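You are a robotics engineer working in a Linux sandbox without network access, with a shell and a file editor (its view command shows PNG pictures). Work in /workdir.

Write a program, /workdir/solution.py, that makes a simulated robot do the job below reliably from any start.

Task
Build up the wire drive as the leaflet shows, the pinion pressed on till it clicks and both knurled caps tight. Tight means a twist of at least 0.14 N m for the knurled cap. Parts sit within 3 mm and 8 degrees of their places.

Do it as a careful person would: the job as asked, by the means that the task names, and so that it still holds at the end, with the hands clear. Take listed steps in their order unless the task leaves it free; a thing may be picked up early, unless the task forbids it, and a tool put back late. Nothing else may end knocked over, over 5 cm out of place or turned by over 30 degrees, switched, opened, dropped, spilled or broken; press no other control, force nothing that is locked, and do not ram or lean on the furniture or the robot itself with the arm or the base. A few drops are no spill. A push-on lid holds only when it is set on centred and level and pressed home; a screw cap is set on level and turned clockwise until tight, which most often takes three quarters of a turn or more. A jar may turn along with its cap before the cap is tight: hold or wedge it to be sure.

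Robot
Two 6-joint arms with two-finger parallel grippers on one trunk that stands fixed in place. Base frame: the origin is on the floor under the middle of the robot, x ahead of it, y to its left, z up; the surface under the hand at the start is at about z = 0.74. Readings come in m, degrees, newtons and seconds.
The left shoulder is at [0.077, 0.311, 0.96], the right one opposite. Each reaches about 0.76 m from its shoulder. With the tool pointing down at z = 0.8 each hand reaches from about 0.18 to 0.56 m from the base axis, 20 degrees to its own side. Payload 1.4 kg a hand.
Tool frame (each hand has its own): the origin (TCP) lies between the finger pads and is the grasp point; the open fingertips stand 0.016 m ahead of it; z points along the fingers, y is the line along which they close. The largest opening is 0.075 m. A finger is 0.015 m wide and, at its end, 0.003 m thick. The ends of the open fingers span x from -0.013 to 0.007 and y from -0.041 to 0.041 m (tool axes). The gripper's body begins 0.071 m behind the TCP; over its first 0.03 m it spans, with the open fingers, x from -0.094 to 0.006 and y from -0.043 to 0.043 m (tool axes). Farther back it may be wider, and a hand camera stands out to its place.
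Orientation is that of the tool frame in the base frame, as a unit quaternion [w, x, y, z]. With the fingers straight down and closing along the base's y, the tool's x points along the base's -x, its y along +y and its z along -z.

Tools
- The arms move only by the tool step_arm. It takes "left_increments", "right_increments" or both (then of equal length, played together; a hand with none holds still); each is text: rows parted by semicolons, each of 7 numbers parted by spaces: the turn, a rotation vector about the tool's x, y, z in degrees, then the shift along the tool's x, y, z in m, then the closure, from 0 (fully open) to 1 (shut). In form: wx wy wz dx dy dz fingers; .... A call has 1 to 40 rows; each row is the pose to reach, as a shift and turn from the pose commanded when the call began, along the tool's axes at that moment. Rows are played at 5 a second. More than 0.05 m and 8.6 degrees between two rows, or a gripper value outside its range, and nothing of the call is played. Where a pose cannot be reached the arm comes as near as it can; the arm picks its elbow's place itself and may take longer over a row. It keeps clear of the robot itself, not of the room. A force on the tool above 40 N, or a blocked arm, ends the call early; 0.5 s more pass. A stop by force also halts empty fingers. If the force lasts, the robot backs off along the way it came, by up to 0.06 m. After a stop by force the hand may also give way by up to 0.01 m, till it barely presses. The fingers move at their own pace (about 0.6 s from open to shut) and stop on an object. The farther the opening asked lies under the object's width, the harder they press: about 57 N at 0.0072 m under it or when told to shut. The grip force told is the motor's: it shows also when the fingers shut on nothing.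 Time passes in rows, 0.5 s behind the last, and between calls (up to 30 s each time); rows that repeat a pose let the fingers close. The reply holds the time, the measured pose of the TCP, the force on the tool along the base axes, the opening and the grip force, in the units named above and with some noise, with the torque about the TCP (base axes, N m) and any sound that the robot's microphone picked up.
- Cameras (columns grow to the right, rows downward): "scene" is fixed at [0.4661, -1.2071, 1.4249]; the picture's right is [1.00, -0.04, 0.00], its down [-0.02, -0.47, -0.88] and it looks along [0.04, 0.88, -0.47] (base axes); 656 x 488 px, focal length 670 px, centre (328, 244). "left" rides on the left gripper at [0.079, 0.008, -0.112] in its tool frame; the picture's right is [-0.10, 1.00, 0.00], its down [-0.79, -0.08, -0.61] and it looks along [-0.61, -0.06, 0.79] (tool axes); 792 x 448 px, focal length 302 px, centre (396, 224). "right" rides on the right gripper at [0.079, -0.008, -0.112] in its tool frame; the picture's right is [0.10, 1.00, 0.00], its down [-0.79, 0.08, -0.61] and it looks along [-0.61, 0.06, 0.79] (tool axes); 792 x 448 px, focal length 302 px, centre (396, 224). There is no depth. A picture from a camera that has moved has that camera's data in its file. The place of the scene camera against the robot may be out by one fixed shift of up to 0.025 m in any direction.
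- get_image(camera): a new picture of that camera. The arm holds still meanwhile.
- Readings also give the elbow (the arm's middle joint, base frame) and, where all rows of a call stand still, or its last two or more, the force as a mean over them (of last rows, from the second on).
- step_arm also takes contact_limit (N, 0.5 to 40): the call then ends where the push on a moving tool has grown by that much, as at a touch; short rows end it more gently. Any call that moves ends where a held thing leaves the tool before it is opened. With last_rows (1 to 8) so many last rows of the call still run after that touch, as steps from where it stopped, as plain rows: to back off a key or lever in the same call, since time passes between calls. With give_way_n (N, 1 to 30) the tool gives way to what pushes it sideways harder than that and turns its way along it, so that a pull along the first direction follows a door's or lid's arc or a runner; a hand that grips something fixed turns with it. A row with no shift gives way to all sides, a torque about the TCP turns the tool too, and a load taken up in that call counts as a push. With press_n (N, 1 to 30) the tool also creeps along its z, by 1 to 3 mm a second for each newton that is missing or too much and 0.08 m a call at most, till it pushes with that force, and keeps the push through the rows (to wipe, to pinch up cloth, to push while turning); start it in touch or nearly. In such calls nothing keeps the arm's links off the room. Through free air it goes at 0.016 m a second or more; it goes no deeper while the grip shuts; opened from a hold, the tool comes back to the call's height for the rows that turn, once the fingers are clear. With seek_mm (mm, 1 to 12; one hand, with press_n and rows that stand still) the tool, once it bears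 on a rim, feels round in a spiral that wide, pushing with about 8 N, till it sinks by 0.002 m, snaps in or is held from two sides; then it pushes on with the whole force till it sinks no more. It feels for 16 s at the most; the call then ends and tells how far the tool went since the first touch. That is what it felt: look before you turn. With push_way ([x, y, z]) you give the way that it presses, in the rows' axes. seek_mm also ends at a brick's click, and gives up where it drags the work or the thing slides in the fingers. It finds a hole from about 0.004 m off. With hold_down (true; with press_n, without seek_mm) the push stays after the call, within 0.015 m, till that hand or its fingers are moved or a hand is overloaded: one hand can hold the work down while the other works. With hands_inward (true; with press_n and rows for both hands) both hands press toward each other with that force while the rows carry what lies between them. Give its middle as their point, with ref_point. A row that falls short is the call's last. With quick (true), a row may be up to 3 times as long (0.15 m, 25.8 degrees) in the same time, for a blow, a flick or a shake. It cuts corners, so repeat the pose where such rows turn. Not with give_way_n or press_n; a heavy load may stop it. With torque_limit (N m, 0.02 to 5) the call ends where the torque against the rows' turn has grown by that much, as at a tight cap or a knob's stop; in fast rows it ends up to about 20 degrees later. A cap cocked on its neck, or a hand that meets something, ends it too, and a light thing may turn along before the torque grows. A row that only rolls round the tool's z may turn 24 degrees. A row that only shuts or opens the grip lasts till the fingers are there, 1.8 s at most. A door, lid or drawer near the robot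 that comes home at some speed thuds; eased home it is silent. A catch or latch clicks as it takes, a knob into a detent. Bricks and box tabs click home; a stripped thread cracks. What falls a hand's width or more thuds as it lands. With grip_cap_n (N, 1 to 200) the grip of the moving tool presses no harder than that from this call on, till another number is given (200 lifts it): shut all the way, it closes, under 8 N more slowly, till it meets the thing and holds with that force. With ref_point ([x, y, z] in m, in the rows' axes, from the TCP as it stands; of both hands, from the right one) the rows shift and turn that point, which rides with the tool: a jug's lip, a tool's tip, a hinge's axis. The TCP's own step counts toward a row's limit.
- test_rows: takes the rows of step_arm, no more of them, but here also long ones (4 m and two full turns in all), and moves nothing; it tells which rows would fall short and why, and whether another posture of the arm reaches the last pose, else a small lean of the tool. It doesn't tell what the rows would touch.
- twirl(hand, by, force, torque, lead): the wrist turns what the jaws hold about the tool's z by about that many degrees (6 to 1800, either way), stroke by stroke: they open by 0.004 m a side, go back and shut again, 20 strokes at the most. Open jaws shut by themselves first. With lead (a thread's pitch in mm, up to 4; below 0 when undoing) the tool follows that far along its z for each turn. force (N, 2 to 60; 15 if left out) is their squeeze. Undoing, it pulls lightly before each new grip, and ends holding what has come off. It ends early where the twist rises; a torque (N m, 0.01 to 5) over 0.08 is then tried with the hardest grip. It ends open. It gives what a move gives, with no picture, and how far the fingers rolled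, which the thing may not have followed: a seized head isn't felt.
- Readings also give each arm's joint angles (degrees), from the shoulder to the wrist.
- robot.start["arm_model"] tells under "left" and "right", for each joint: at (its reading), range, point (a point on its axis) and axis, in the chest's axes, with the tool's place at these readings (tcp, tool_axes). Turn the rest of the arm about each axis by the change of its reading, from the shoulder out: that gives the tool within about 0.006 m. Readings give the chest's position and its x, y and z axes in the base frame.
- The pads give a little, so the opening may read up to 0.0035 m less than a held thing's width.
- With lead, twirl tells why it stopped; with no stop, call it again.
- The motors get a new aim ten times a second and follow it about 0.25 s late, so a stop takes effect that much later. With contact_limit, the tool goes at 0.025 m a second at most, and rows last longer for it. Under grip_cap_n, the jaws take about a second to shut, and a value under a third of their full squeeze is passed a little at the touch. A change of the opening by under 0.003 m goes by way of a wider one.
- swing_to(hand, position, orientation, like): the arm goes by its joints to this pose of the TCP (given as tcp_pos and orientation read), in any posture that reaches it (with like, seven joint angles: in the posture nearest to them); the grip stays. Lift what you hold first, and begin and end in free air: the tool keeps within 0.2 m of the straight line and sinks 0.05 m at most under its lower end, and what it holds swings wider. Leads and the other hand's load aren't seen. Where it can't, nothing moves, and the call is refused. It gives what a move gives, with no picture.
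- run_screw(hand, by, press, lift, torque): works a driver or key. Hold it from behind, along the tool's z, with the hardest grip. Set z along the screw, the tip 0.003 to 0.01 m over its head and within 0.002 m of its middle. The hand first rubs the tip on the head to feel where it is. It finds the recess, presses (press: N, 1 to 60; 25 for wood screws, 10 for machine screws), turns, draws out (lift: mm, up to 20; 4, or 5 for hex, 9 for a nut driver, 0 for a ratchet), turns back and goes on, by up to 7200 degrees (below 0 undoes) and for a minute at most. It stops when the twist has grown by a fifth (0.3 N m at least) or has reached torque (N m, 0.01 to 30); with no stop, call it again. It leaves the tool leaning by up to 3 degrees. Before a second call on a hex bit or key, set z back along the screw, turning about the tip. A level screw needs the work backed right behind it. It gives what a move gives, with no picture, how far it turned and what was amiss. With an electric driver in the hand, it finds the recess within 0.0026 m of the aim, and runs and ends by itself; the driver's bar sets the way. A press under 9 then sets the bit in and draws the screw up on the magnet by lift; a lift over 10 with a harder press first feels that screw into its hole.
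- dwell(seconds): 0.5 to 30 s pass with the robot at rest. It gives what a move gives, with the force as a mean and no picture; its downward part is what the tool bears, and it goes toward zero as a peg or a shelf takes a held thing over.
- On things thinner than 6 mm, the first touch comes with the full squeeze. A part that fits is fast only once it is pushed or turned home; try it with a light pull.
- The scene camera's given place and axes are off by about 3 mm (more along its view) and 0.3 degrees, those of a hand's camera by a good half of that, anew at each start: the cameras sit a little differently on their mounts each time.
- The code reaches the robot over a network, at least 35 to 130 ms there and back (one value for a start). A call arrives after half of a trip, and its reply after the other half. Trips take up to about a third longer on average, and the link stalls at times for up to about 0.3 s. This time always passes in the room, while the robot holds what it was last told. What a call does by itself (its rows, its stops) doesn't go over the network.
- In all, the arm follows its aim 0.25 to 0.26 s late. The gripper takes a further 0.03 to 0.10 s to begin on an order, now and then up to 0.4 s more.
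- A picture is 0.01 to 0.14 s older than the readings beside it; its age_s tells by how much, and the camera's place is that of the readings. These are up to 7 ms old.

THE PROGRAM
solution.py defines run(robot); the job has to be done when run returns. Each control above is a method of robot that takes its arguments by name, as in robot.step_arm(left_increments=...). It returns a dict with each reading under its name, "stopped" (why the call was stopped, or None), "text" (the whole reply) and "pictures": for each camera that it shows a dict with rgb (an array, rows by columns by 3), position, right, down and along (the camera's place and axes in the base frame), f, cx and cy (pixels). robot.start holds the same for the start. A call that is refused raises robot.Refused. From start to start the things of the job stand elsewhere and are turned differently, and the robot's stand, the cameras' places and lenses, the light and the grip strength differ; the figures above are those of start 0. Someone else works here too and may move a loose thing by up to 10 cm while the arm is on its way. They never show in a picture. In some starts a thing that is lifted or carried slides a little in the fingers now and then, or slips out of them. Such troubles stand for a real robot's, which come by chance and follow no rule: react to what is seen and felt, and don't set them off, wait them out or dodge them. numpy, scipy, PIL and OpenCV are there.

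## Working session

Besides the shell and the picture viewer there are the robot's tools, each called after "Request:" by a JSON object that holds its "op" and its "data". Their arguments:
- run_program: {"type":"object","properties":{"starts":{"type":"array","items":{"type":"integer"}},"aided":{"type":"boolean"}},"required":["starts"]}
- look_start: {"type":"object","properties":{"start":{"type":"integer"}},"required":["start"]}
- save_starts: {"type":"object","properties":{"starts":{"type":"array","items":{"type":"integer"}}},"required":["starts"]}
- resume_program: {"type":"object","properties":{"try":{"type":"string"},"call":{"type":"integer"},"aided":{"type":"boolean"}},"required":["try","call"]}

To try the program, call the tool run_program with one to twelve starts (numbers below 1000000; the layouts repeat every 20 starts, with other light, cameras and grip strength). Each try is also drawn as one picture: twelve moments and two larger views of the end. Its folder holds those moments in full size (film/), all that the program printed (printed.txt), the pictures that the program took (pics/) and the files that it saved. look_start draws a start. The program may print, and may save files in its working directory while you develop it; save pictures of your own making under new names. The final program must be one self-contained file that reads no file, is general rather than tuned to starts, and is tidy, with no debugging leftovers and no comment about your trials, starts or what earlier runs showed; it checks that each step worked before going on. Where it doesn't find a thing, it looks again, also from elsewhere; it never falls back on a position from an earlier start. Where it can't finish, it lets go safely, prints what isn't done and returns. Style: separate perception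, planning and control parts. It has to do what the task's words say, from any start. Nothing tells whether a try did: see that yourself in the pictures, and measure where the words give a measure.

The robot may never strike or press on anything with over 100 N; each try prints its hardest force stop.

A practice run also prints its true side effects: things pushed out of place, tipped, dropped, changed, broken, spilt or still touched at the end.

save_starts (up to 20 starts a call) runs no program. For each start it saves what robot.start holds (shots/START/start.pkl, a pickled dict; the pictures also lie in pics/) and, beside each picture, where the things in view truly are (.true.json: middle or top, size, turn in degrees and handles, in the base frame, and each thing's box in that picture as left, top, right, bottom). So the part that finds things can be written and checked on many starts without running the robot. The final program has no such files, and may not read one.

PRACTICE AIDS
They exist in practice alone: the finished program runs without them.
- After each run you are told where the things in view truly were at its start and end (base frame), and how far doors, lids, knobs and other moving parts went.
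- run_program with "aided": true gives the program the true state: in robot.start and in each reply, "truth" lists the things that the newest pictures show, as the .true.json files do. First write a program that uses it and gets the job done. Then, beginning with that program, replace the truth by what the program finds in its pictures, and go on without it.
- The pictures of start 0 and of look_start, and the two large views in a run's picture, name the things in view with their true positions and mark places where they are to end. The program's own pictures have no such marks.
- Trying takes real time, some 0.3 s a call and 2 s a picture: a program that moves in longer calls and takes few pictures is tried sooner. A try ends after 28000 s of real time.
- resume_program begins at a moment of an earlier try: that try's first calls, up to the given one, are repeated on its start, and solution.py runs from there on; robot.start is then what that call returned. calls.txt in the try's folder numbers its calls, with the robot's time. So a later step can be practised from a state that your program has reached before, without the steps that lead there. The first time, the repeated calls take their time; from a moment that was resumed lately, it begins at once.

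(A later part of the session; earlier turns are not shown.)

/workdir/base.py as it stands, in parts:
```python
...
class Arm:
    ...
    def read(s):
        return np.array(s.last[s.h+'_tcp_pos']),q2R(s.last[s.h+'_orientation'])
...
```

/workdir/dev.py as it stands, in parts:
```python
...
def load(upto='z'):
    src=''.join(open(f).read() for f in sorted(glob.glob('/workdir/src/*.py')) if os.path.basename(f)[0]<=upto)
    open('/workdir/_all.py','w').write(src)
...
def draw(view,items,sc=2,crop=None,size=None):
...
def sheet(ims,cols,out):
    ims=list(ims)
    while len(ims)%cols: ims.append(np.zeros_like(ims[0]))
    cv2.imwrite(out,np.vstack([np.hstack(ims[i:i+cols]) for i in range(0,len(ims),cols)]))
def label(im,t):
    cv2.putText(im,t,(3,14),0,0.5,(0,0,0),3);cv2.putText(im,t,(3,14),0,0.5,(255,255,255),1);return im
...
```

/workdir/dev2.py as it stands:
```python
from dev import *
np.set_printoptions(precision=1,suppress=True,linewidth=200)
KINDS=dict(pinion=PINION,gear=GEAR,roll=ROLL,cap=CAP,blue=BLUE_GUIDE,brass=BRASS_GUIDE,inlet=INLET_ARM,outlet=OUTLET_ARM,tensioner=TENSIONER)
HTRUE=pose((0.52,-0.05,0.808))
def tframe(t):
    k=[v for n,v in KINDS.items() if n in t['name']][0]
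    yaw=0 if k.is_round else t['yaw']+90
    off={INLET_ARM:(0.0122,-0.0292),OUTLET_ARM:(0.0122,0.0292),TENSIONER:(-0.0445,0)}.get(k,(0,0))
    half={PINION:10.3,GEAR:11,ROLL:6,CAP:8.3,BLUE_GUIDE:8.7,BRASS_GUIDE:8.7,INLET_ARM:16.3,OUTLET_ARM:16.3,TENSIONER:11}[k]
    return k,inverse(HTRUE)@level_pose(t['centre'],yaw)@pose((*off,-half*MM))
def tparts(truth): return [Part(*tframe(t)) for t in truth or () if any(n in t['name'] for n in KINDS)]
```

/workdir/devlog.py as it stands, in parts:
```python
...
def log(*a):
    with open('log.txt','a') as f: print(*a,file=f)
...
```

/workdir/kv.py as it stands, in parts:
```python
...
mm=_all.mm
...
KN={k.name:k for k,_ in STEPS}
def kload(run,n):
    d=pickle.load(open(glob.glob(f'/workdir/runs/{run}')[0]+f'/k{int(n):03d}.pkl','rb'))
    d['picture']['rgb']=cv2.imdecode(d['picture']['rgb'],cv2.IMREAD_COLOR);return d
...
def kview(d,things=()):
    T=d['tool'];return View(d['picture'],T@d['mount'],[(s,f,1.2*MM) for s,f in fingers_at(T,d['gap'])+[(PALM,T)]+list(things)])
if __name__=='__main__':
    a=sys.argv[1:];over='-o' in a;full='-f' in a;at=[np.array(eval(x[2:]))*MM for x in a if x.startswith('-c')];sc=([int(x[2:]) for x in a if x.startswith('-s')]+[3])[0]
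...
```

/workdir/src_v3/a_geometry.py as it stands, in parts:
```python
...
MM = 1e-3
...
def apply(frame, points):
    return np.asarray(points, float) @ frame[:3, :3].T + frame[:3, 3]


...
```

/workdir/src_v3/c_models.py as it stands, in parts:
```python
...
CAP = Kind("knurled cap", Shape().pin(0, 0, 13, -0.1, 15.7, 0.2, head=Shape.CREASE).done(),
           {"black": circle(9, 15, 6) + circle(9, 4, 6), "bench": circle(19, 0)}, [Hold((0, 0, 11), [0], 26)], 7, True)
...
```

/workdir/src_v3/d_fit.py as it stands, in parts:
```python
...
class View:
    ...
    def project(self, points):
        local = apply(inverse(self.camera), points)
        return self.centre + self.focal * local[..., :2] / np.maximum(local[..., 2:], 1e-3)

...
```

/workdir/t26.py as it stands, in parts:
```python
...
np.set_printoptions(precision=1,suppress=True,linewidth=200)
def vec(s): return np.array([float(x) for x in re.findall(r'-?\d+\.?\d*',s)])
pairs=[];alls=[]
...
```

Request:
{"op": "run_program", "data": {"starts": [20,22,23,27,29,31], "aided": true}}

```text
start 20: the program ran to its end; ended at 472 s after 205 calls; force stops 0; side effects: none; picture: runs/035_start20/film.png
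truly, at the start (base frame, m): brass wire guide middle [0.49, -0.235, 0.766], turned -90.0 degrees; blue wire guide middle [0.49, -0.295, 0.766], turned -90.0 degrees; drive gear middle [0.429, 0.21, 0.751], turned -58.0 degrees; feed roll middle [0.441, 0.043, 0.746], turned -86.0 degrees; inlet pressure arm middle [0.632, -0.236, 0.756], turned -100.0 degrees; tensioner middle [0.452, -0.426, 0.751], turned 146.0 degrees; drive gear middle [0.525, 0.18, 0.751], turned -112.0 degrees; feed roll middle [0.592, 0.178, 0.746], turned -76.0 degrees; outlet pressure arm middle [0.625, -0.413, 0.756], turned -111.0 degrees; tensioner middle [0.556, -0.295, 0.751], turned 156.0 degrees; motor pinion middle [0.438, 0.101, 0.75], turned -95.0 degrees; knurled cap middle [0.47, 0.285, 0.748], turned -114.0 degrees; knurled cap middle [0.658, 0.375, 0.748], turned -64.0 degrees
truly, at the end (base frame, m): brass wire guide middle [0.489, -0.193, 0.746], turned -89.0 degrees; blue wire guide middle [0.49, -0.295, 0.766], turned -90.0 degrees; feed roll middle [0.44, 0.015, 0.746], turned -85.0 degrees; inlet pressure arm middle [0.688, -0.176, 0.756], turned 47.0 degrees; tensioner middle [0.438, -0.376, 0.751], turned -37.0 degrees; drive gear middle [0.56, 0.025, 0.819], turned -124.0 degrees; feed roll middle [0.555, -0.016, 0.814], turned 133.0 degrees; outlet pressure arm middle [0.655, -0.249, 0.756], turned -138.0 degrees; tensioner middle [0.556, -0.295, 0.751], turned 156.0 degrees; motor pinion middle [0.486, 0.089, 0.75], turned 21.0 degrees; knurled cap middle [0.5, 0.047, 0.816], turned -85.0 degrees; knurled cap middle [0.637, 0.094, 0.748], turned -92.0 degrees; leaflet middle [0.807, 0.008, 0.873], turned -66.0 degrees

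start 22: the program ran to its end; ended at 467 s after 211 calls; force stops 0; side effects: none; picture: runs/035_start22/film.png
truly, at the start (base frame, m): brass wire guide middle [0.49, -0.235, 0.766], turned -90.0 degrees; blue wire guide middle [0.49, -0.295, 0.766], turned -90.0 degrees; drive gear middle [0.466, 0.221, 0.751], turned -60.0 degrees; feed roll middle [0.55, 0.125, 0.746], turned -77.0 degrees; inlet pressure arm middle [0.559, -0.268, 0.756], turned -109.0 degrees; tensioner middle [0.495, -0.456, 0.751], turned 170.0 degrees; drive gear middle [0.475, 0.298, 0.751], turned -99.0 degrees; feed roll middle [0.61, 0.213, 0.746], turned -89.0 degrees; outlet pressure arm middle [0.705, -0.311, 0.756], turned -93.0 degrees; tensioner middle [0.602, -0.427, 0.751], turned 158.0 degrees; motor pinion middle [0.443, 0.12, 0.75], turned -124.0 degrees; knurled cap middle [0.536, 0.297, 0.748], turned -95.0 degrees; knurled cap middle [0.513, 0.357, 0.748], turned -72.0 degrees
truly, at the end (base frame, m): brass wire guide middle [0.53, -0.048, 0.814], turned -84.0 degrees; blue wire guide middle [0.49, -0.295, 0.766], turned -90.0 degrees; drive gear middle [0.538, 0.039, 0.819], turned -75.0 degrees; feed roll middle [0.55, 0.125, 0.746], turned -77.0 degrees; inlet pressure arm middle [0.603, -0.24, 0.757], turned 86.0 degrees; tensioner middle [0.574, -0.28, 0.751], turned 8.0 degrees; drive gear middle [0.555, 0.134, 0.763], turned -118.0 degrees; feed roll middle [0.578, 0.055, 0.814], turned -105.0 degrees; outlet pressure arm middle [0.576, -0.114, 0.825], turned -53.0 degrees; tensioner middle [0.575, -0.283, 0.757], turned -140.0 degrees; motor pinion middle [0.54, -0.072, 0.82], turned -72.0 degrees; knurled cap middle [0.581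, 0.162, 0.748], turned -110.0 degrees; knurled cap middle [0.553, 0.252, 0.748], turned -85.0 degrees; leaflet middle [0.817, -0.014, 0.873], turned -104.0 degrees

start 23: the program ran to its end; ended at 492 s after 210 calls; force stops 0; side effects: none; picture: runs/035_start23/film.png
truly, at the start (base frame, m): brass wire guide middle [0.49, -0.235, 0.766], turned -90.0 degrees; blue wire guide middle [0.49, -0.295, 0.766], turned -90.0 degrees; drive gear middle [0.545, 0.119, 0.751], turned -81.0 degrees; feed roll middle [0.627, 0.133, 0.746], turned -82.0 degrees; inlet pressure arm middle [0.572, -0.27, 0.756], turned -77.0 degrees; tensioner middle [0.417, -0.287, 0.751], turned -152.0 degrees; drive gear middle [0.387, 0.185, 0.751], turned -107.0 degrees; feed roll middle [0.569, 0.217, 0.746], turned -107.0 degrees; outlet pressure arm middle [0.708, -0.339, 0.756], turned -70.0 degrees; tensioner middle [0.564, -0.389, 0.751], turned 165.0 degrees; motor pinion middle [0.435, 0.119, 0.75], turned -95.0 degrees; knurled cap middle [0.474, 0.238, 0.748], turned -96.0 degrees; knurled cap middle [0.546, 0.303, 0.748], turned -94.0 degrees
truly, at the end (base frame, m): brass wire guide middle [0.49, -0.235, 0.766], turned -90.0 degrees; blue wire guide middle [0.526, -0.041, 0.818], turned -180.0 degrees; drive gear middle [0.562, 0.0, 0.819], turned -86.0 degrees; feed roll middle [0.627, 0.133, 0.746], turned -82.0 degrees; inlet pressure arm middle [0.664, -0.104, 0.758], turned -85.0 degrees; tensioner middle [0.512, -0.07, 0.815], turned -97.0 degrees; drive gear middle [0.5, 0.09, 0.753], turned -117.0 degrees; feed roll middle [0.548, -0.026, 0.82], turned -141.0 degrees; outlet pressure arm middle [0.707, -0.297, 0.756], turned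 -72.0 degrees; tensioner middle [0.583, -0.21, 0.752], turned 102.0 degrees; motor pinion middle [0.5, -0.003, 0.818], turned -110.0 degrees; knurled cap middle [0.554, 0.032, 0.816], turned -115.0 degrees; knurled cap middle [0.587, 0.186, 0.748], turned -109.0 degrees; leaflet middle [0.811, -0.02, 0.873], turned -98.0 degrees

start 27: the program ran to its end; ended at 530 s after 227 calls; force stops 0; side effects: none; picture: runs/035_start27/film.png
truly, at the start (base frame, m): brass wire guide middle [0.49, -0.235, 0.766], turned -90.0 degrees; blue wire guide middle [0.49, -0.295, 0.766], turned -90.0 degrees; drive gear middle [0.361, 0.182, 0.751], turned -54.0 degrees; feed roll middle [0.555, 0.138, 0.746], turned -96.0 degrees; inlet pressure arm middle [0.599, -0.241, 0.756], turned -96.0 degrees; tensioner middle [0.377, -0.359, 0.751], turned -161.0 degrees; drive gear middle [0.444, 0.253, 0.751], turned -64.0 degrees; feed roll middle [0.582, 0.217, 0.746], turned -78.0 degrees; outlet pressure arm middle [0.711, -0.331, 0.756], turned -88.0 degrees; tensioner middle [0.507, -0.406, 0.751], turned 149.0 degrees; motor pinion middle [0.405, 0.116, 0.75], turned -98.0 degrees; knurled cap middle [0.685, 0.265, 0.748], turned -92.0 degrees; knurled cap middle [0.659, 0.337, 0.748], turned -121.0 degrees
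truly, at the end (base frame, m): brass wire guide middle [0.543, -0.078, 0.819], turned 82.0 degrees; blue wire guide middle [0.49, -0.295, 0.766], turned -90.0 degrees; drive gear middle [0.465, 0.072, 0.756], turned -69.0 degrees; feed roll middle [0.518, -0.016, 0.814], turned -120.0 degrees; inlet pressure arm middle [0.625, -0.248, 0.756], turned -121.0 degrees; tensioner middle [0.494, -0.189, 0.751], turned -91.0 degrees; drive gear middle [0.531, 0.038, 0.819], turned -81.0 degrees; feed roll middle [0.573, 0.024, 0.814], turned -97.0 degrees; tensioner middle [0.534, -0.252, 0.752], turned -158.0 degrees; motor pinion middle [0.468, 0.041, 0.75], turned -115.0 degrees; knurled cap middle [0.619, 0.087, 0.748], turned -94.0 degrees; knurled cap middle [0.634, 0.196, 0.753], turned 34.0 degrees; leaflet middle [0.756, 0.034, 0.873], turned -92.0 degrees

start 29: the program ran to its end; ended at 469 s after 206 calls; force stops 0; side effects: none; picture: runs/035_start29/film.png
truly, at the start (base frame, m): brass wire guide middle [0.49, -0.235, 0.766], turned -90.0 degrees; blue wire guide middle [0.49, -0.295, 0.766], turned -90.0 degrees; drive gear middle [0.412, 0.132, 0.751], turned -96.0 degrees; feed roll middle [0.554, 0.117, 0.746], turned -80.0 degrees; inlet pressure arm middle [0.62, -0.231, 0.756], turned -78.0 degrees; tensioner middle [0.399, -0.31, 0.751], turned 155.0 degrees; drive gear middle [0.395, 0.239, 0.751], turned -124.0 degrees; feed roll middle [0.585, 0.185, 0.746], turned -93.0 degrees; outlet pressure arm middle [0.621, -0.387, 0.756], turned -81.0 degrees; tensioner middle [0.496, -0.405, 0.751], turned -163.0 degrees; motor pinion middle [0.491, 0.146, 0.75], turned -53.0 degrees; knurled cap middle [0.643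, 0.313, 0.748], turned -56.0 degrees; knurled cap middle [0.537, 0.354, 0.748], turned -75.0 degrees
truly, at the end (base frame, m): brass wire guide middle [0.516, -0.187, 0.756], turned -89.0 degrees; blue wire guide middle [0.49, -0.295, 0.766], turned -90.0 degrees; drive gear middle [0.489, 0.04, 0.819], turned -109.0 degrees; feed roll middle [0.546, 0.041, 0.814], turned -101.0 degrees; inlet pressure arm middle [0.717, -0.068, 0.757], turned 84.0 degrees; tensioner middle [0.511, -0.202, 0.752], turned 61.0 degrees; drive gear middle [0.443, 0.199, 0.751], turned -129.0 degrees; feed roll middle [0.591, 0.014, 0.814], turned -114.0 degrees; outlet pressure arm middle [0.609, -0.222, 0.756], turned -86.0 degrees; tensioner middle [0.581, -0.236, 0.751], turned -155.0 degrees; motor pinion middle [0.424, 0.076, 0.75], turned -47.0 degrees; knurled cap middle [0.661, 0.212, 0.748], turned 29.0 degrees; knurled cap middle [0.581, 0.184, 0.748], turned -93.0 degrees

start 31: the program ran to its end; ended at 520 s after 232 calls; force stops 0; side effects: none; picture: runs/035_start31/film.png
truly, at the start (base frame, m): brass wire guide middle [0.49, -0.235, 0.766], turned -90.0 degrees; blue wire guide middle [0.49, -0.295, 0.766], turned -90.0 degrees; drive gear middle [0.372, 0.14, 0.751], turned -100.0 degrees; inlet pressure arm middle [0.592, -0.271, 0.756], turned -102.0 degrees; tensioner middle [0.416, -0.373, 0.751], turned 172.0 degrees; drive gear middle [0.554, 0.218, 0.751], turned -88.0 degrees; feed roll middle [0.657, 0.233, 0.746], turned -62.0 degrees; outlet pressure arm middle [0.637, -0.399, 0.756], turned -116.0 degrees; tensioner middle [0.566, -0.453, 0.751], turned -176.0 degrees; motor pinion middle [0.477, 0.116, 0.75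], turned -107.0 degrees; knurled cap middle [0.512, 0.284, 0.748], turned -61.0 degrees; knurled cap middle [0.511, 0.387, 0.748], turned -119.0 degrees
truly, at the end (base frame, m): brass wire guide middle [0.589, -0.11, 0.814], turned -89.0 degrees; blue wire guide middle [0.49, -0.295, 0.766], turned -90.0 degrees; drive gear middle [0.404, -0.014, 0.751], turned -125.0 degrees; feed roll middle [0.545, 0.027, 0.819], turned -75.0 degrees; inlet pressure arm middle [0.623, -0.254, 0.757], turned -17.0 degrees; tensioner middle [0.527, -0.225, 0.751], turned 30.0 degrees; drive gear middle [0.574, 0.048, 0.819], turned -105.0 degrees; feed roll middle [0.636, 0.142, 0.746], turned -70.0 degrees; outlet pressure arm middle [0.563, -0.196, 0.758], turned -145.0 degrees; tensioner middle [0.618, -0.263, 0.754], turned 179.0 degrees; motor pinion middle [0.41, -0.103, 0.752], turned 89.0 degrees; knurled cap middle [0.61, 0.212, 0.748], turned -57.0 degrees; knurled cap middle [0.498, 0.26, 0.748], turned -130.0 degrees; leaflet middle [0.78, -0.07, 0.873], turned -82.0 degrees
```

```bash
cd /workdir; for s in 20 22 23 27 29 31; do grep -E "^(DROPAT|LANDED|TROUBLE|Trace)" runs/035_start$s/log.txt | awk -v s=$s '/^DROPAT/{d=$0; sub(/.*row/,"row",d); next} {print s, $0, d}' | sed 's/LANDED//; s/from \[[^]]*\]//' ; done | sort -k2,3 -s | cut -c1-200
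```

```text
23  blue wire guide  at [ 42. -24.  16.] yaw -89.0 tilt 0 [0.808, 0.84] [0.02, 0.012, 0.032] pic 47 row 9 of 19 [ 38.6 -41.8 104.2]
20  brass wire guide  at [ -31. -143.  -62.] yaw -89.0 tilt 90 [0.74, 0.752] [0.022, 0.012, 0.032] pic 50 row 5 of 14 [   2.7 -106.2   91. ]
22  brass wire guide  at [11.  0.  6.] yaw -88.0 tilt 90 [0.808, 0.82] [0.022, 0.012, 0.032] pic 45 row 10 of 14 [ 7.7 -2.3 65.4]
27  brass wire guide  at [ 23. -28.  11.] yaw 82.0 tilt 90 [0.808, 0.83] [0.022, 0.012, 0.032] pic 53 row 8 of 14 [ 15.8 -34.3  94.3]
29  brass wire guide  at [  -4. -139.  -52.] yaw -90.0 tilt 0 [0.74, 0.772] [0.022, 0.012, 0.032] pic 44 row 5 of 14 [  -4.5 -123.5   82.1]
31  brass wire guide  at [ 65. -66.   6.] yaw -90.0 tilt 90 [0.808, 0.82] [0.022, 0.012, 0.032] pic 52 row 8 of 14 [ 31.4 -28.4  98.9]
20  drive gear  at [ -3.  77. -54.] yaw -44.0 tilt 134 [0.73, 0.778] [0.042, 0.042, 0.022] pic 26 row 10 of 16 [-11.9  39.2 150.2]
20  drive gear  at [37. 72. 11.] yaw -127.0 tilt 0 [0.808, 0.83] [0.042, 0.042, 0.022] pic 32 row 8 of 16 [34.9 46.5 90.2]
22  drive gear  at [18. 89. 11.] yaw -75.0 tilt 0 [0.808, 0.83] [0.042, 0.042, 0.022] pic 26 row 8 of 14 [-1.2 71.8 92.5]
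22  drive gear  at [18. 89. 11.] yaw -75.0 tilt 0 [0.808, 0.83] [0.042, 0.042, 0.022] pic 32 row 8 of 19 [ 24.4 165.4  66.4]
23  drive gear  at [-20. 140. -55.] yaw -117.0 tilt 7 [0.739, 0.768] [0.042, 0.042, 0.022] pic 28 row 8 of 15 [ -5.5  68.9 102.2]
23  drive gear  at [35. 36. 11.] yaw -89.0 tilt 0 [0.808, 0.83] [0.042, 0.042, 0.022] pic 34 row 10 of 15 [17.  -5.7 88.8]
27  drive gear  at [11. 88. 11.] yaw -81.0 tilt 0 [0.808, 0.83] [0.042, 0.042, 0.022] pic 27 row 9 of 15 [ 0.4 64.1 98. ]
27  drive gear  at [11. 88. 11.] yaw -81.0 tilt 0 [0.808, 0.83] [0.042, 0.042, 0.022] pic 33 row 6 of 17 [-45.9  96.3  71.8]
29  drive gear  at [-77. 249. -57.] yaw -129.0 tilt 0 [0.74, 0.762] [0.042, 0.042, 0.022] pic 25 row 5 of 17 [-64.4 221.8  69.6]
31  drive gear  at [-116.   36.  -57.] yaw -125.0 tilt 180 [0.74, 0.762] [0.042, 0.042, 0.022] pic 28 row 9 of 15 [ -5.   23.8 154.2]
31  drive gear  at [52. 97. 11.] yaw -105.0 tilt 0 [0.808, 0.83] [0.042, 0.042, 0.022] pic 34 row 8 of 17 [53.8 68.2 84.8]
20  feed roll  at [35. 34.  6.] yaw 133.0 tilt 180 [0.808, 0.82] [0.037, 0.037, 0.012] pic 38 row 9 of 15 [ -4.1  37.3 136. ]
20  feed roll  at [35. 34.  6.] yaw 133.0 tilt 180 [0.808, 0.82] [0.037, 0.037, 0.012] pic 44 row 5 of 12 [-58.1  63.8  78.4]
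22  feed roll  at [ 58. 105.   6.] yaw -105.0 tilt 0 [0.808, 0.82] [0.037, 0.037, 0.012] pic 39 row 7 of 19 [34.5 88.9 87. ]
23  feed roll  at [28. 24. 12.] yaw -141.0 tilt 20 [0.806, 0.834] [0.037, 0.037, 0.012] pic 41 row 10 of 17 [  3.1 -20.9 131. ]
27  feed roll  at [-2. 34.  6.] yaw -120.0 tilt 0 [0.808, 0.82] [0.037, 0.037, 0.012] pic 39 row 10 of 13 [-4.1 29.9 59.9]
27  feed roll  at [-2. 34.  6.] yaw -120.0 tilt 0 [0.808, 0.82] [0.037, 0.037, 0.012] pic 46 row 8 of 17 [35.9 47.6 91. ]
29  feed roll  at [27. 91.  6.] yaw -100.0 tilt 0 [0.808, 0.82] [0.037, 0.037, 0.012] pic 31 row 6 of 12 [ 9.3 55.7 85.2]
29  feed roll  at [71. 64.  6.] yaw -114.0 tilt 0 [0.808, 0.82] [0.037, 0.037, 0.012] pic 37 row 8 of 17 [33.7 40.5 94.4]
31  feed roll  at [25. 77. 11.] yaw -75.0 tilt 164 [0.806, 0.832] [0.037, 0.037, 0.012] pic 40 row 8 of 13 [17.4 51.3 82.2]
31  feed roll  at [25. 77. 11.] yaw -75.0 tilt 164 [0.806, 0.832] [0.037, 0.037, 0.012] pic 46 row 5 of 19 [118.4 168.5  56. ]
20  inlet pressure arm  at [ 167. -127.  -52.] yaw 45.0 tilt 90 [0.731, 0.782] [0.075, 0.042, 0.033] pic 68 row 7 of 15 [ 83.8 -45.3  97.6]
22  inlet pressure arm  at [  83. -190.  -51.] yaw 86.0 tilt 180 [0.74, 0.773] [0.075, 0.042, 0.033] pic 64 row 7 of 15 [  47.5 -100.4   81.9]
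23  inlet pressure arm  at [144. -54. -50.] yaw -85.0 tilt 49 [0.725, 0.791] [0.075, 0.042, 0.033] pic 65 row 10 of 16 [ 51.8 -12.7 121.7]
27  inlet pressure arm  at [ 105. -198.  -52.] yaw -121.0 tilt 0 [0.74, 0.773] [0.075, 0.042, 0.033] pic 70 row 5 of 14 [  75.8 -129.8   76.9]
29  inlet pressure arm  at [197. -18. -51.] yaw 84.0 tilt 122 [0.724, 0.791] [0.075, 0.042, 0.033] pic 62 row 6 of 14 [ 83.  -80.5  73.2]
31  inlet pressure arm  at [ 103. -204.  -51.] yaw -19.0 tilt 180 [0.74, 0.773] [0.075, 0.042, 0.033] pic 73 row 7 of 15 [ 82.  -95.8  91.4]
20  knurled cap  at [-20.  97.   8.] yaw -85.0 tilt 180 [0.808, 0.825] [0.026, 0.026, 0.017] pic 57 row 10 of 16 [19.  60.6 97.6]
20  knurled cap  at [117. 144. -60.] yaw -92.0 tilt 0 [0.74, 0.757] [0.026, 0.026, 0.017] pic 63 row 10 of 21 [102.7 120.1  58.9]
22  knurled cap  at [ 33. 302. -60.] yaw -85.0 tilt 0 [0.74, 0.757] [0.026, 0.026, 0.017] pic 52 row 5 of 18 [ 31.3 278.2  25.4]
22  knurled cap  at [ 61. 212. -60.] yaw -110.0 tilt 0 [0.74, 0.757] [0.026, 0.026, 0.017] pic 58 row 6 of 18 [ 44.6 198.9  45.7]
23  knurled cap  at [ 67. 236. -60.] yaw -109.0 tilt 0 [0.74, 0.757] [0.026, 0.026, 0.017] pic 54 row 5 of 17 [ 66.  194.1  32. ]
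23  knurled cap  at [34. 82.  8.] yaw -115.0 tilt 0 [0.808, 0.825] [0.026, 0.026, 0.017] pic 60 row 9 of 17 [28.7 37.4 85. ]
27  knurled cap  at [114. 246. -55.] yaw 34.0 tilt 90 [0.735, 0.771] [0.026, 0.026, 0.017] pic 59 row 7 of 18 [ 91.6 186.5  47.8]
27  knurled cap  at [ 99. 137. -60.] yaw -94.0 tilt 0 [0.74, 0.757] [0.026, 0.026, 0.017] pic 65 row 7 of 18 [104.  116.   51.1]
29  knurled cap  at [ 61. 234. -60.] yaw -93.0 tilt 0 [0.74, 0.757] [0.026, 0.026, 0.017] pic 51 row 7 of 17 [ 54.7 200.8  36. ]
29  knurled cap  at [ 61. 234. -60.] yaw -93.0 tilt 0 [0.74, 0.757] [0.026, 0.026, 0.017] pic 58 row 6 of 19 [111.3 183.5  33.4]
31  knurled cap  at [ 89. 262. -60.] yaw -57.0 tilt 180 [0.74, 0.757] [0.026, 0.026, 0.017] pic 59 row 5 of 16 [ 47.3 200.8  44. ]
31  knurled cap  at [ 90. 262. -60.] yaw -57.0 tilt 180 [0.74, 0.757] [0.026, 0.026, 0.017] pic 66 row 7 of 21 [ 81.8 242.8  44.7]
20  outlet pressure arm  at [ 135. -199.  -52.] yaw -138.0 tilt 90 [0.731, 0.782] [0.075, 0.042, 0.033] pic 74 row 8 of 16 [  98.4 -123.1   68. ]
22  outlet pressure arm  at [ 56. -64.  17.] yaw -53.0 tilt 122 [0.792, 0.859] [0.075, 0.042, 0.033] pic 70 row 10 of 14 [ 34.3 -36.7  97.1]
23  outlet pressure arm  at [ 187. -247.  -52.] yaw -72.0 tilt 0 [0.74, 0.773] [0.075, 0.042, 0.033] pic 70 row 5 of 14 [ 139.5 -151.7   43.5]
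27  outlet pressure arm  at [ 94. -72. -52.] yaw -97.0 tilt 90 [0.731, 0.782] [0.075, 0.042, 0.033] pic 75 row 10 of 14 [ 42.5 -37.8  99. ]
29  outlet pressure arm  at [  89. -172.  -52.] yaw -86.0 tilt 0 [0.74, 0.773] [0.075, 0.042, 0.033] pic 69 row 6 of 14 [  81.1 -148.4   47.7]
31  outlet pressure arm  at [  43. -146.  -50.] yaw -145.0 tilt 169 [0.736, 0.78] [0.075, 0.042, 0.033] pic 80 row 7 of 16 [ 115.7 -160.2   67.3]
20  pinion  at [-34. 139. -58.] yaw 21.0 tilt 180 [0.74, 0.761] [0.027, 0.027, 0.021] pic 20 row 6 of 13 [-42.8  89.5  90.7]
22  pinion  at [ 34. -34.  12.] yaw -46.0 tilt 111 [0.799, 0.842] [0.027, 0.027, 0.021] pic 20 row 9 of 14 [-21.2  -5.6 105.7]
23  pinion  at [-20.  47.  10.] yaw -110.0 tilt 0 [0.808, 0.829] [0.027, 0.027, 0.021] pic 21 row 7 of 14 [-14.6  13.1 120.2]
27  pinion  at [-52.  91. -58.] yaw -115.0 tilt 0 [0.74, 0.761] [0.027, 0.027, 0.021] pic 20 row 5 of 14 [-41.3  65.6  79.8]
31  pinion  at [-110.  -53.  -56.] yaw 89.0 tilt 111 [0.731, 0.774] [0.027, 0.027, 0.021] pic 21 row 10 of 13 [-3.4  0.9 63.3]
20  tensioner  at [  36. -245.  -57.] yaw 156.0 tilt 0 [0.74, 0.762] [0.022, 0.105, 0.022] pic 81 row 5 of 24 [   8.1 -247.2   33.8]
22  tensioner  at [  56. -232.  -57.] yaw 8.0 tilt 180 [0.74, 0.762] [0.022, 0.105, 0.022] pic 77 row 5 of 20 [  18.9 -206.5   32.4]
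22  tensioner  at [  54. -230.  -57.] yaw 8.0 tilt 180 [0.74, 0.762] [0.022, 0.105, 0.022] pic 84 row 9 of 20 [  38.9 -177.9   46.7]
23  tensioner  at [ -8. -20.   7.] yaw -97.0 tilt 17 [0.795, 0.836] [0.022, 0.105, 0.022] pic 77 row 10 of 16 [-5.7 -6.7 91.2]
23  tensioner  at [  63. -160.  -56.] yaw 102.0 tilt 90 [0.74, 0.763] [0.022, 0.105, 0.022] pic 83 row 9 of 20 [  46.1 -177.4   58.3]
27  tensioner  at [ -28. -152.  -57.] yaw 76.0 tilt 105 [0.737, 0.764] [0.022, 0.105, 0.022] pic 82 row 9 of 18 [ -26.2 -111.2   82.6]
27  tensioner  at [  14. -202.  -56.] yaw -158.0 tilt 45 [0.735, 0.769] [0.022, 0.105, 0.022] pic 89 row 9 of 22 [  26.7 -190.2   42.4]
29  tensioner  at [  51. -198.  -57.] yaw -136.0 tilt 0 [0.74, 0.762] [0.022, 0.105, 0.022] pic 76 row 7 of 19 [  16.7 -152.6   55. ]
29  tensioner  at [  -9. -152.  -56.] yaw 61.0 tilt 126 [0.736, 0.768] [0.022, 0.105, 0.022] pic 82 row 8 of 22 [ -51.1 -148.    42.5]
31  tensioner  at [  98. -213.  -54.] yaw 179.0 tilt 75 [0.737, 0.771] [0.022, 0.105, 0.022] pic 87 row 7 of 20 [  82.6 -159.9   50.1]
31  tensioner  at [   7. -175.  -57.] yaw 30.0 tilt 105 [0.737, 0.764] [0.022, 0.105, 0.022] pic 94 row 8 of 20 [  10.7 -196.1   56.6]
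29 TROUBLE a pose is out of reach row 6 of 14 [-26.   62.4 106.4]
22 TROUBLE the part is no longer where it was row 8 of 19 [ 24.4 165.4  66.4]
23 TROUBLE the part is no longer where it was row 10 of 15 [17.  -5.7 88.8]
29 TROUBLE the part is no longer where it was 
```

```bash
cd /workdir && cat > drops.py <<'E'
from kv import *
import re
def drops(pat='035_*'):
    out=[]
    for f in sorted(glob.glob(f'/workdir/runs/{pat}/log.txt')):
        run=f.split('/')[-2];L=open(f).read().split('\n');prev=[];n=0
        for i,l in enumerate(L):
            if l.startswith('  pic'): n=int(l.split()[1])
            if l.startswith('DROPAT'): first=n+1;pre=n
            if l.startswith('LANDED') and 'unseen' not in l:
                name=l[7:l.index(' from')];kind=KN[name];key={'drive gear':'gear'}.get(name,name)
                src=np.array([float(x) for x in re.findall(r'-?\d+\.?\d*',l.split('from')[1])[:3]])*MM
                before=[np.array(t['centre']) for m in range(max(1,pre-30),pre+1) for t in kload(run,m)['truth'] or () if key in t['name']] if False else None
                ts=[t for m in range(first,n+1) for t in kload(run,m)['truth'] or () if key in t['name']]
                d=kload(run,n);old=[f[:3,3] for nm,f,_ in d['loose'] if nm==name]+[p for k,p in prev if k==name]
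                ts=[t for t in ts if all(np.linalg.norm((np.array(t['centre'])-(0.52,-0.05,0.808)-o)[:2])>(0.06 if name=='tensioner' and False else 0.006) for o in old)]
                if name=='tensioner':
                    olds=[apply(f,[0.0445,0,0]) for nm,f,_ in d['loose'] if nm==name]
                    ts=[t for t in ts if all(np.linalg.norm((np.array(t['centre'])-(0.52,-0.05,0.808)-o)[:2])>0.008 for o in olds)]
                if not ts: continue
                t=ts[-1];at=np.array(t['centre'])-(0.52,-0.05,0.808)
                out.append(dict(run=run,name=name,at=at,tilt=t['tilt'],yaw=t['yaw'],pics=list(range(first,n+1)),others=[p for k,p in prev]));prev.append((name,at))
    return out
if __name__=='__main__':
    KN['junk']=CAP
    D=drops();pickle.dump(D,open('drops.pkl','wb'))
    for i,d in enumerate(D): print(i,d['run'],d['name'],mm(d['at']),d['tilt'],d['pics'])
E
python drops.py
cat > dv.py <<'E'
from kv import *
D=pickle.load(open('drops.pkl','rb'));ims=[];sc=3
for a in sys.argv[1:]:
    i,k=(a.split(':')+[1])[:2];e=D[int(i)];d=kload(e['run'],e['pics'][min(int(k),len(e['pics'])-1)]);v=kview(d)
    im=draw(v,[],sc);c=v.project(e['at']);cx,cy=int((792-c[0])*sc),int((448-c[1])*sc)
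    im=np.pad(im,((200,200),(200,200),(0,0)));cx=np.clip(cx,0,792*sc);cy=np.clip(cy,0,448*sc);im=im[cy+40:cy+360,cx:cx+400].copy()
    ims.append(label(im,f"{i} {e['name']} {e['tilt']}"))
sheet(ims,4,'/workdir/v/a.png')
E
```

```text
0 035_start20 pinion [-34. 139. -58.] 180 [18, 19, 20]
1 035_start20 drive gear [ -3.  77. -54.] 134 [24, 25, 26]
2 035_start20 drive gear [37. 72. 11.] 0 [30, 31, 32]
3 035_start20 feed roll [35. 34.  6.] 180 [36, 37, 38]
4 035_start20 feed roll [-80.  65. -62.] 0 [42, 43, 44]
5 035_start20 brass wire guide [ -31. -143.  -62.] 90 [48, 49, 50]
6 035_start20 knurled cap [138. 425. -60.] 0 [54, 55, 56, 57]
7 035_start20 knurled cap [117. 144. -60.] 0 [61, 62, 63]
8 035_start20 inlet pressure arm [ 167. -127.  -52.] 90 [67, 68]
9 035_start20 outlet pressure arm [ 135. -199.  -52.] 90 [72, 73, 74]
10 035_start20 tensioner [ -82. -326.  -57.] 105 [78, 79, 80, 81]
11 035_start22 pinion [ 34. -34.  12.] 111 [18, 19, 20]
12 035_start22 drive gear [18. 89. 11.] 0 [24, 25, 26]
13 035_start22 drive gear [ 35. 184. -45.] 0 [30, 31, 32]
14 035_start22 feed roll [ 58. 105.   6.] 0 [37, 38, 39]
15 035_start22 brass wire guide [11.  0.  6.] 90 [43, 44, 45]
16 035_start22 knurled cap [ 33. 302. -60.] 0 [49, 50, 51, 52]
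17 035_start22 knurled cap [ 61. 212. -60.] 0 [56, 57, 58]
18 035_start22 inlet pressure arm [  83. -190.  -51.] 180 [62, 63, 64]
19 035_start22 outlet pressure arm [ 56. -64.  17.] 122 [68, 69, 70]
20 035_start22 tensioner [  56. -232.  -57.] 180 [74, 75, 76, 77]
21 035_start23 pinion [-20.  47.  10.] 0 [18, 19, 20, 21]
22 035_start23 drive gear [-20. 140. -55.] 7 [25, 26, 27, 28]
23 035_start23 drive gear [35. 36. 11.] 0 [32, 33, 34]
24 035_start23 feed roll [28. 24. 12.] 20 [39, 40, 41]
25 035_start23 blue wire guide [ 42. -24.  16.] 0 [45, 46, 47]
26 035_start23 knurled cap [ 67. 236. -60.] 0 [51, 52, 53, 54]
27 035_start23 knurled cap [34. 82.  8.] 0 [58, 59, 60]
28 035_start23 inlet pressure arm [144. -54. -50.] 49 [64, 65]
29 035_start23 outlet pressure arm [ 187. -247.  -52.] 0 [69, 70]
30 035_start23 tensioner [ -8. -20.   7.] 17 [74, 75, 76, 77]
31 035_start23 tensioner [  63. -160.  -56.] 90 [81, 82, 83]
32 035_start27 pinion [-52.  91. -58.] 0 [18, 19, 20]
33 035_start27 drive gear [11. 88. 11.] 0 [24, 25, 26, 27]
34 035_start27 drive gear [-55. 122. -52.] 14 [31, 32, 33]
35 035_start27 feed roll [-2. 34.  6.] 0 [37, 38, 39]
36 035_start27 feed roll [53. 74.  6.] 0 [43, 44, 45, 46]
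37 035_start27 brass wire guide [ 23. -28.  11.] 90 [50, 51, 52, 53]
38 035_start27 knurled cap [114. 246. -55.] 90 [57, 58, 59]
39 035_start27 knurled cap [ 99. 137. -60.] 0 [63, 64, 65]
40 035_start27 inlet pressure arm [ 105. -198.  -52.] 0 [69, 70]
41 035_start27 outlet pressure arm [ 94. -72. -52.] 90 [74, 75]
42 035_start27 tensioner [ -28. -152.  -57.] 105 [79, 80, 81, 82]
43 035_start27 tensioner [  14. -202.  -56.] 45 [86, 87, 88, 89]
44 035_start29 drive gear [-77. 249. -57.] 0 [22, 23, 24, 25]
45 035_start29 feed roll [27. 91.  6.] 0 [29, 30, 31]
46 035_start29 feed roll [71. 64.  6.] 0 [35, 36, 37]
47 035_start29 brass wire guide [  -4. -139.  -52.] 0 [41, 42, 43, 44]
48 035_start29 knurled cap [ 61. 234. -60.] 0 [48, 49, 50, 51]
49 035_start29 knurled cap [141. 262. -60.] 180 [55, 56, 57, 58]
50 035_start29 inlet pressure arm [197. -18. -51.] 122 [62]
51 035_start29 outlet pressure arm [  89. -172.  -52.] 0 [66, 67, 68, 69]
52 035_start29 tensioner [  51. -198.  -57.] 0 [73, 74, 75, 76]
53 035_start29 tensioner [  61. -186.  -57.] 0 [80, 81, 82]
54 035_start31 pinion [-110.  -53.  -56.] 111 [18, 19, 20, 21]
55 035_start31 drive gear [-116.   36.  -57.] 180 [25, 26, 27, 28]
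56 035_start31 drive gear [52. 97. 11.] 0 [32, 33, 34]
57 035_start31 feed roll [25. 77. 11.] 164 [38, 39, 40]
58 035_start31 feed roll [116. 192. -62.] 0 [44, 45, 46]
59 035_start31 brass wire guide [ 65. -66.   6.] 90 [50, 51, 52]
60 035_start31 knurled cap [ 89. 262. -60.] 180 [56, 57, 58, 59]
61 035_start31 knurled cap [-22. 310. -60.] 0 [63, 64, 65, 66]
62 035_start31 inlet pressure arm [ 103. -204.  -51.] 180 [70, 71, 72, 73]
63 035_start31 outlet pressure arm [  43. -146.  -50.] 169 [77, 78, 79, 80]
64 035_start31 tensioner [  98. -213.  -54.] 75 [84, 85, 86, 87]
65 035_start31 tensioner [   7. -175.  -57.] 105 [91, 92, 93, 94]
```

```bash
cd /workdir && python dv.py 0 1 3 57 55 54 11 60 49 38 27 5 15 37 47 25
```

```text
(no output)
```

View /workdir/v/a.png

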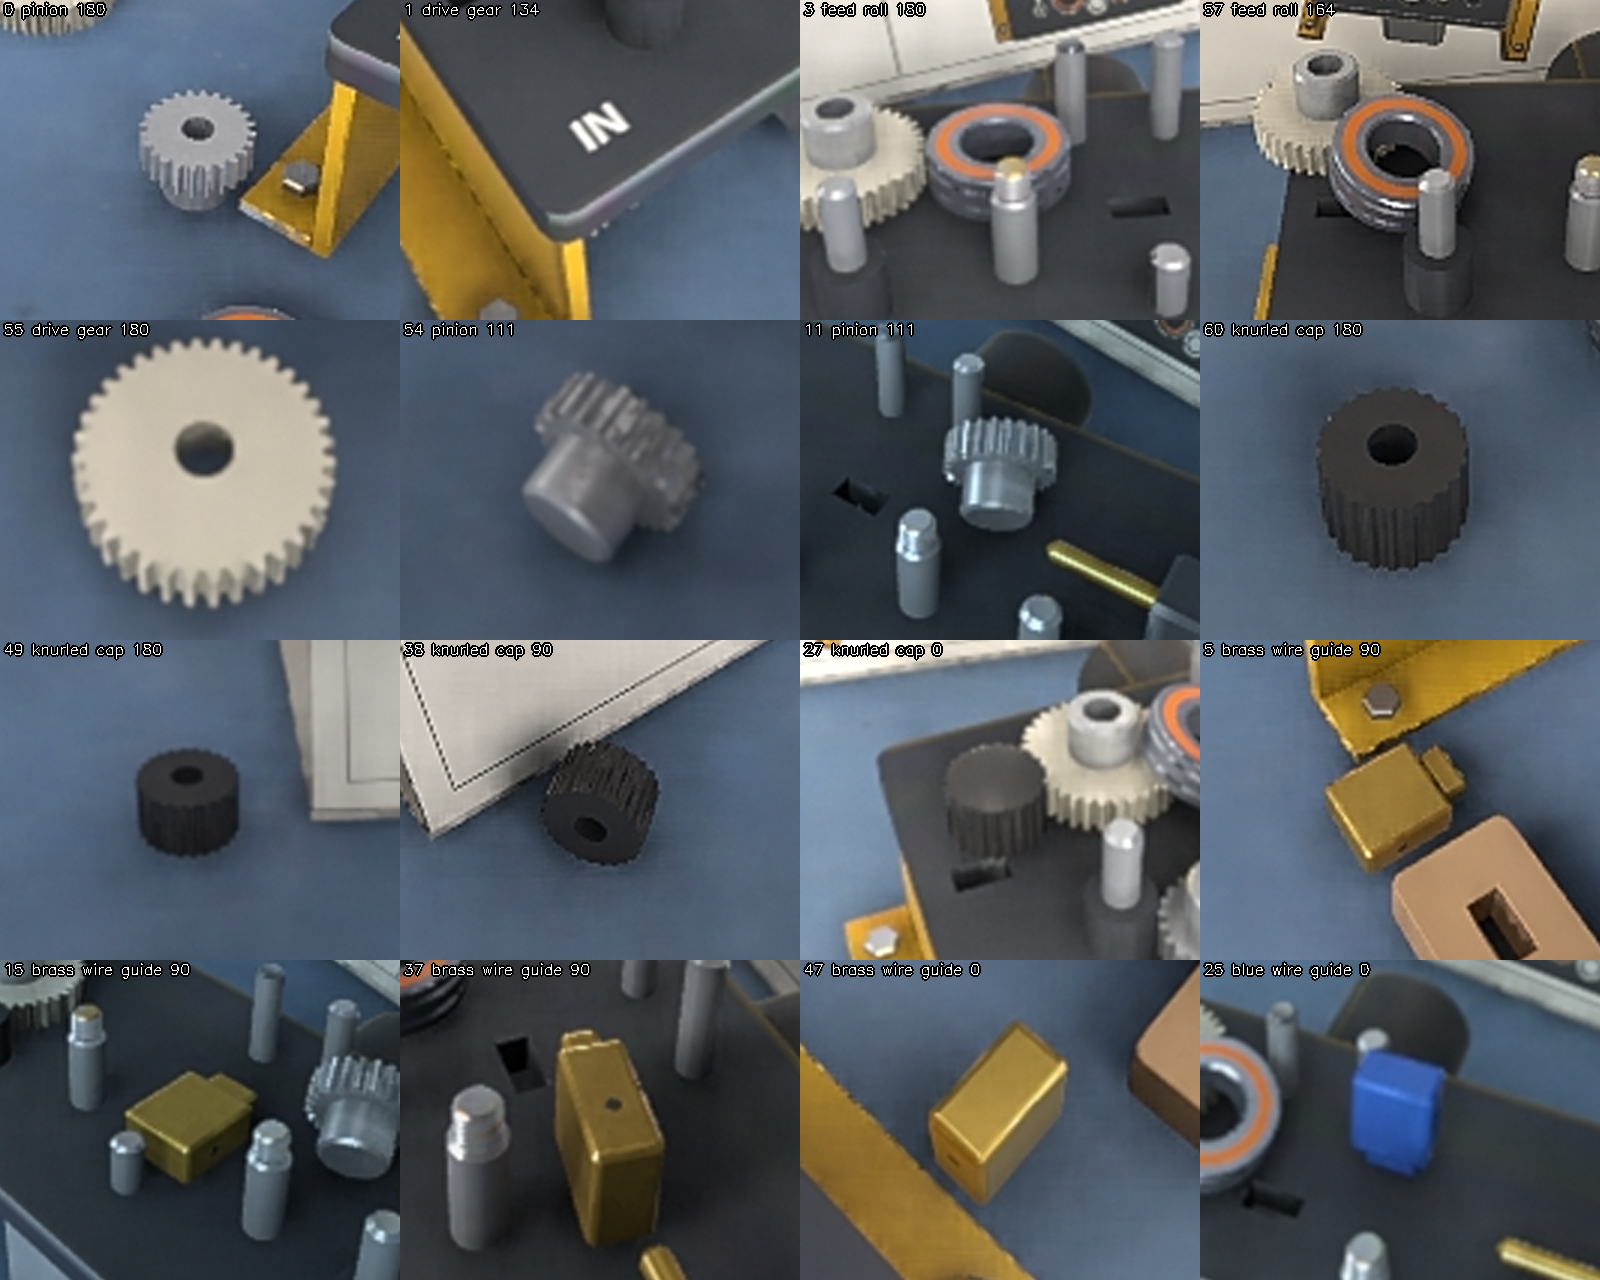

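```bash
cd /workdir && python dv.py 8 9 18 19 28 41 50 62 63 10 20 30 31 42 43 64
```

```text
(no output)
```

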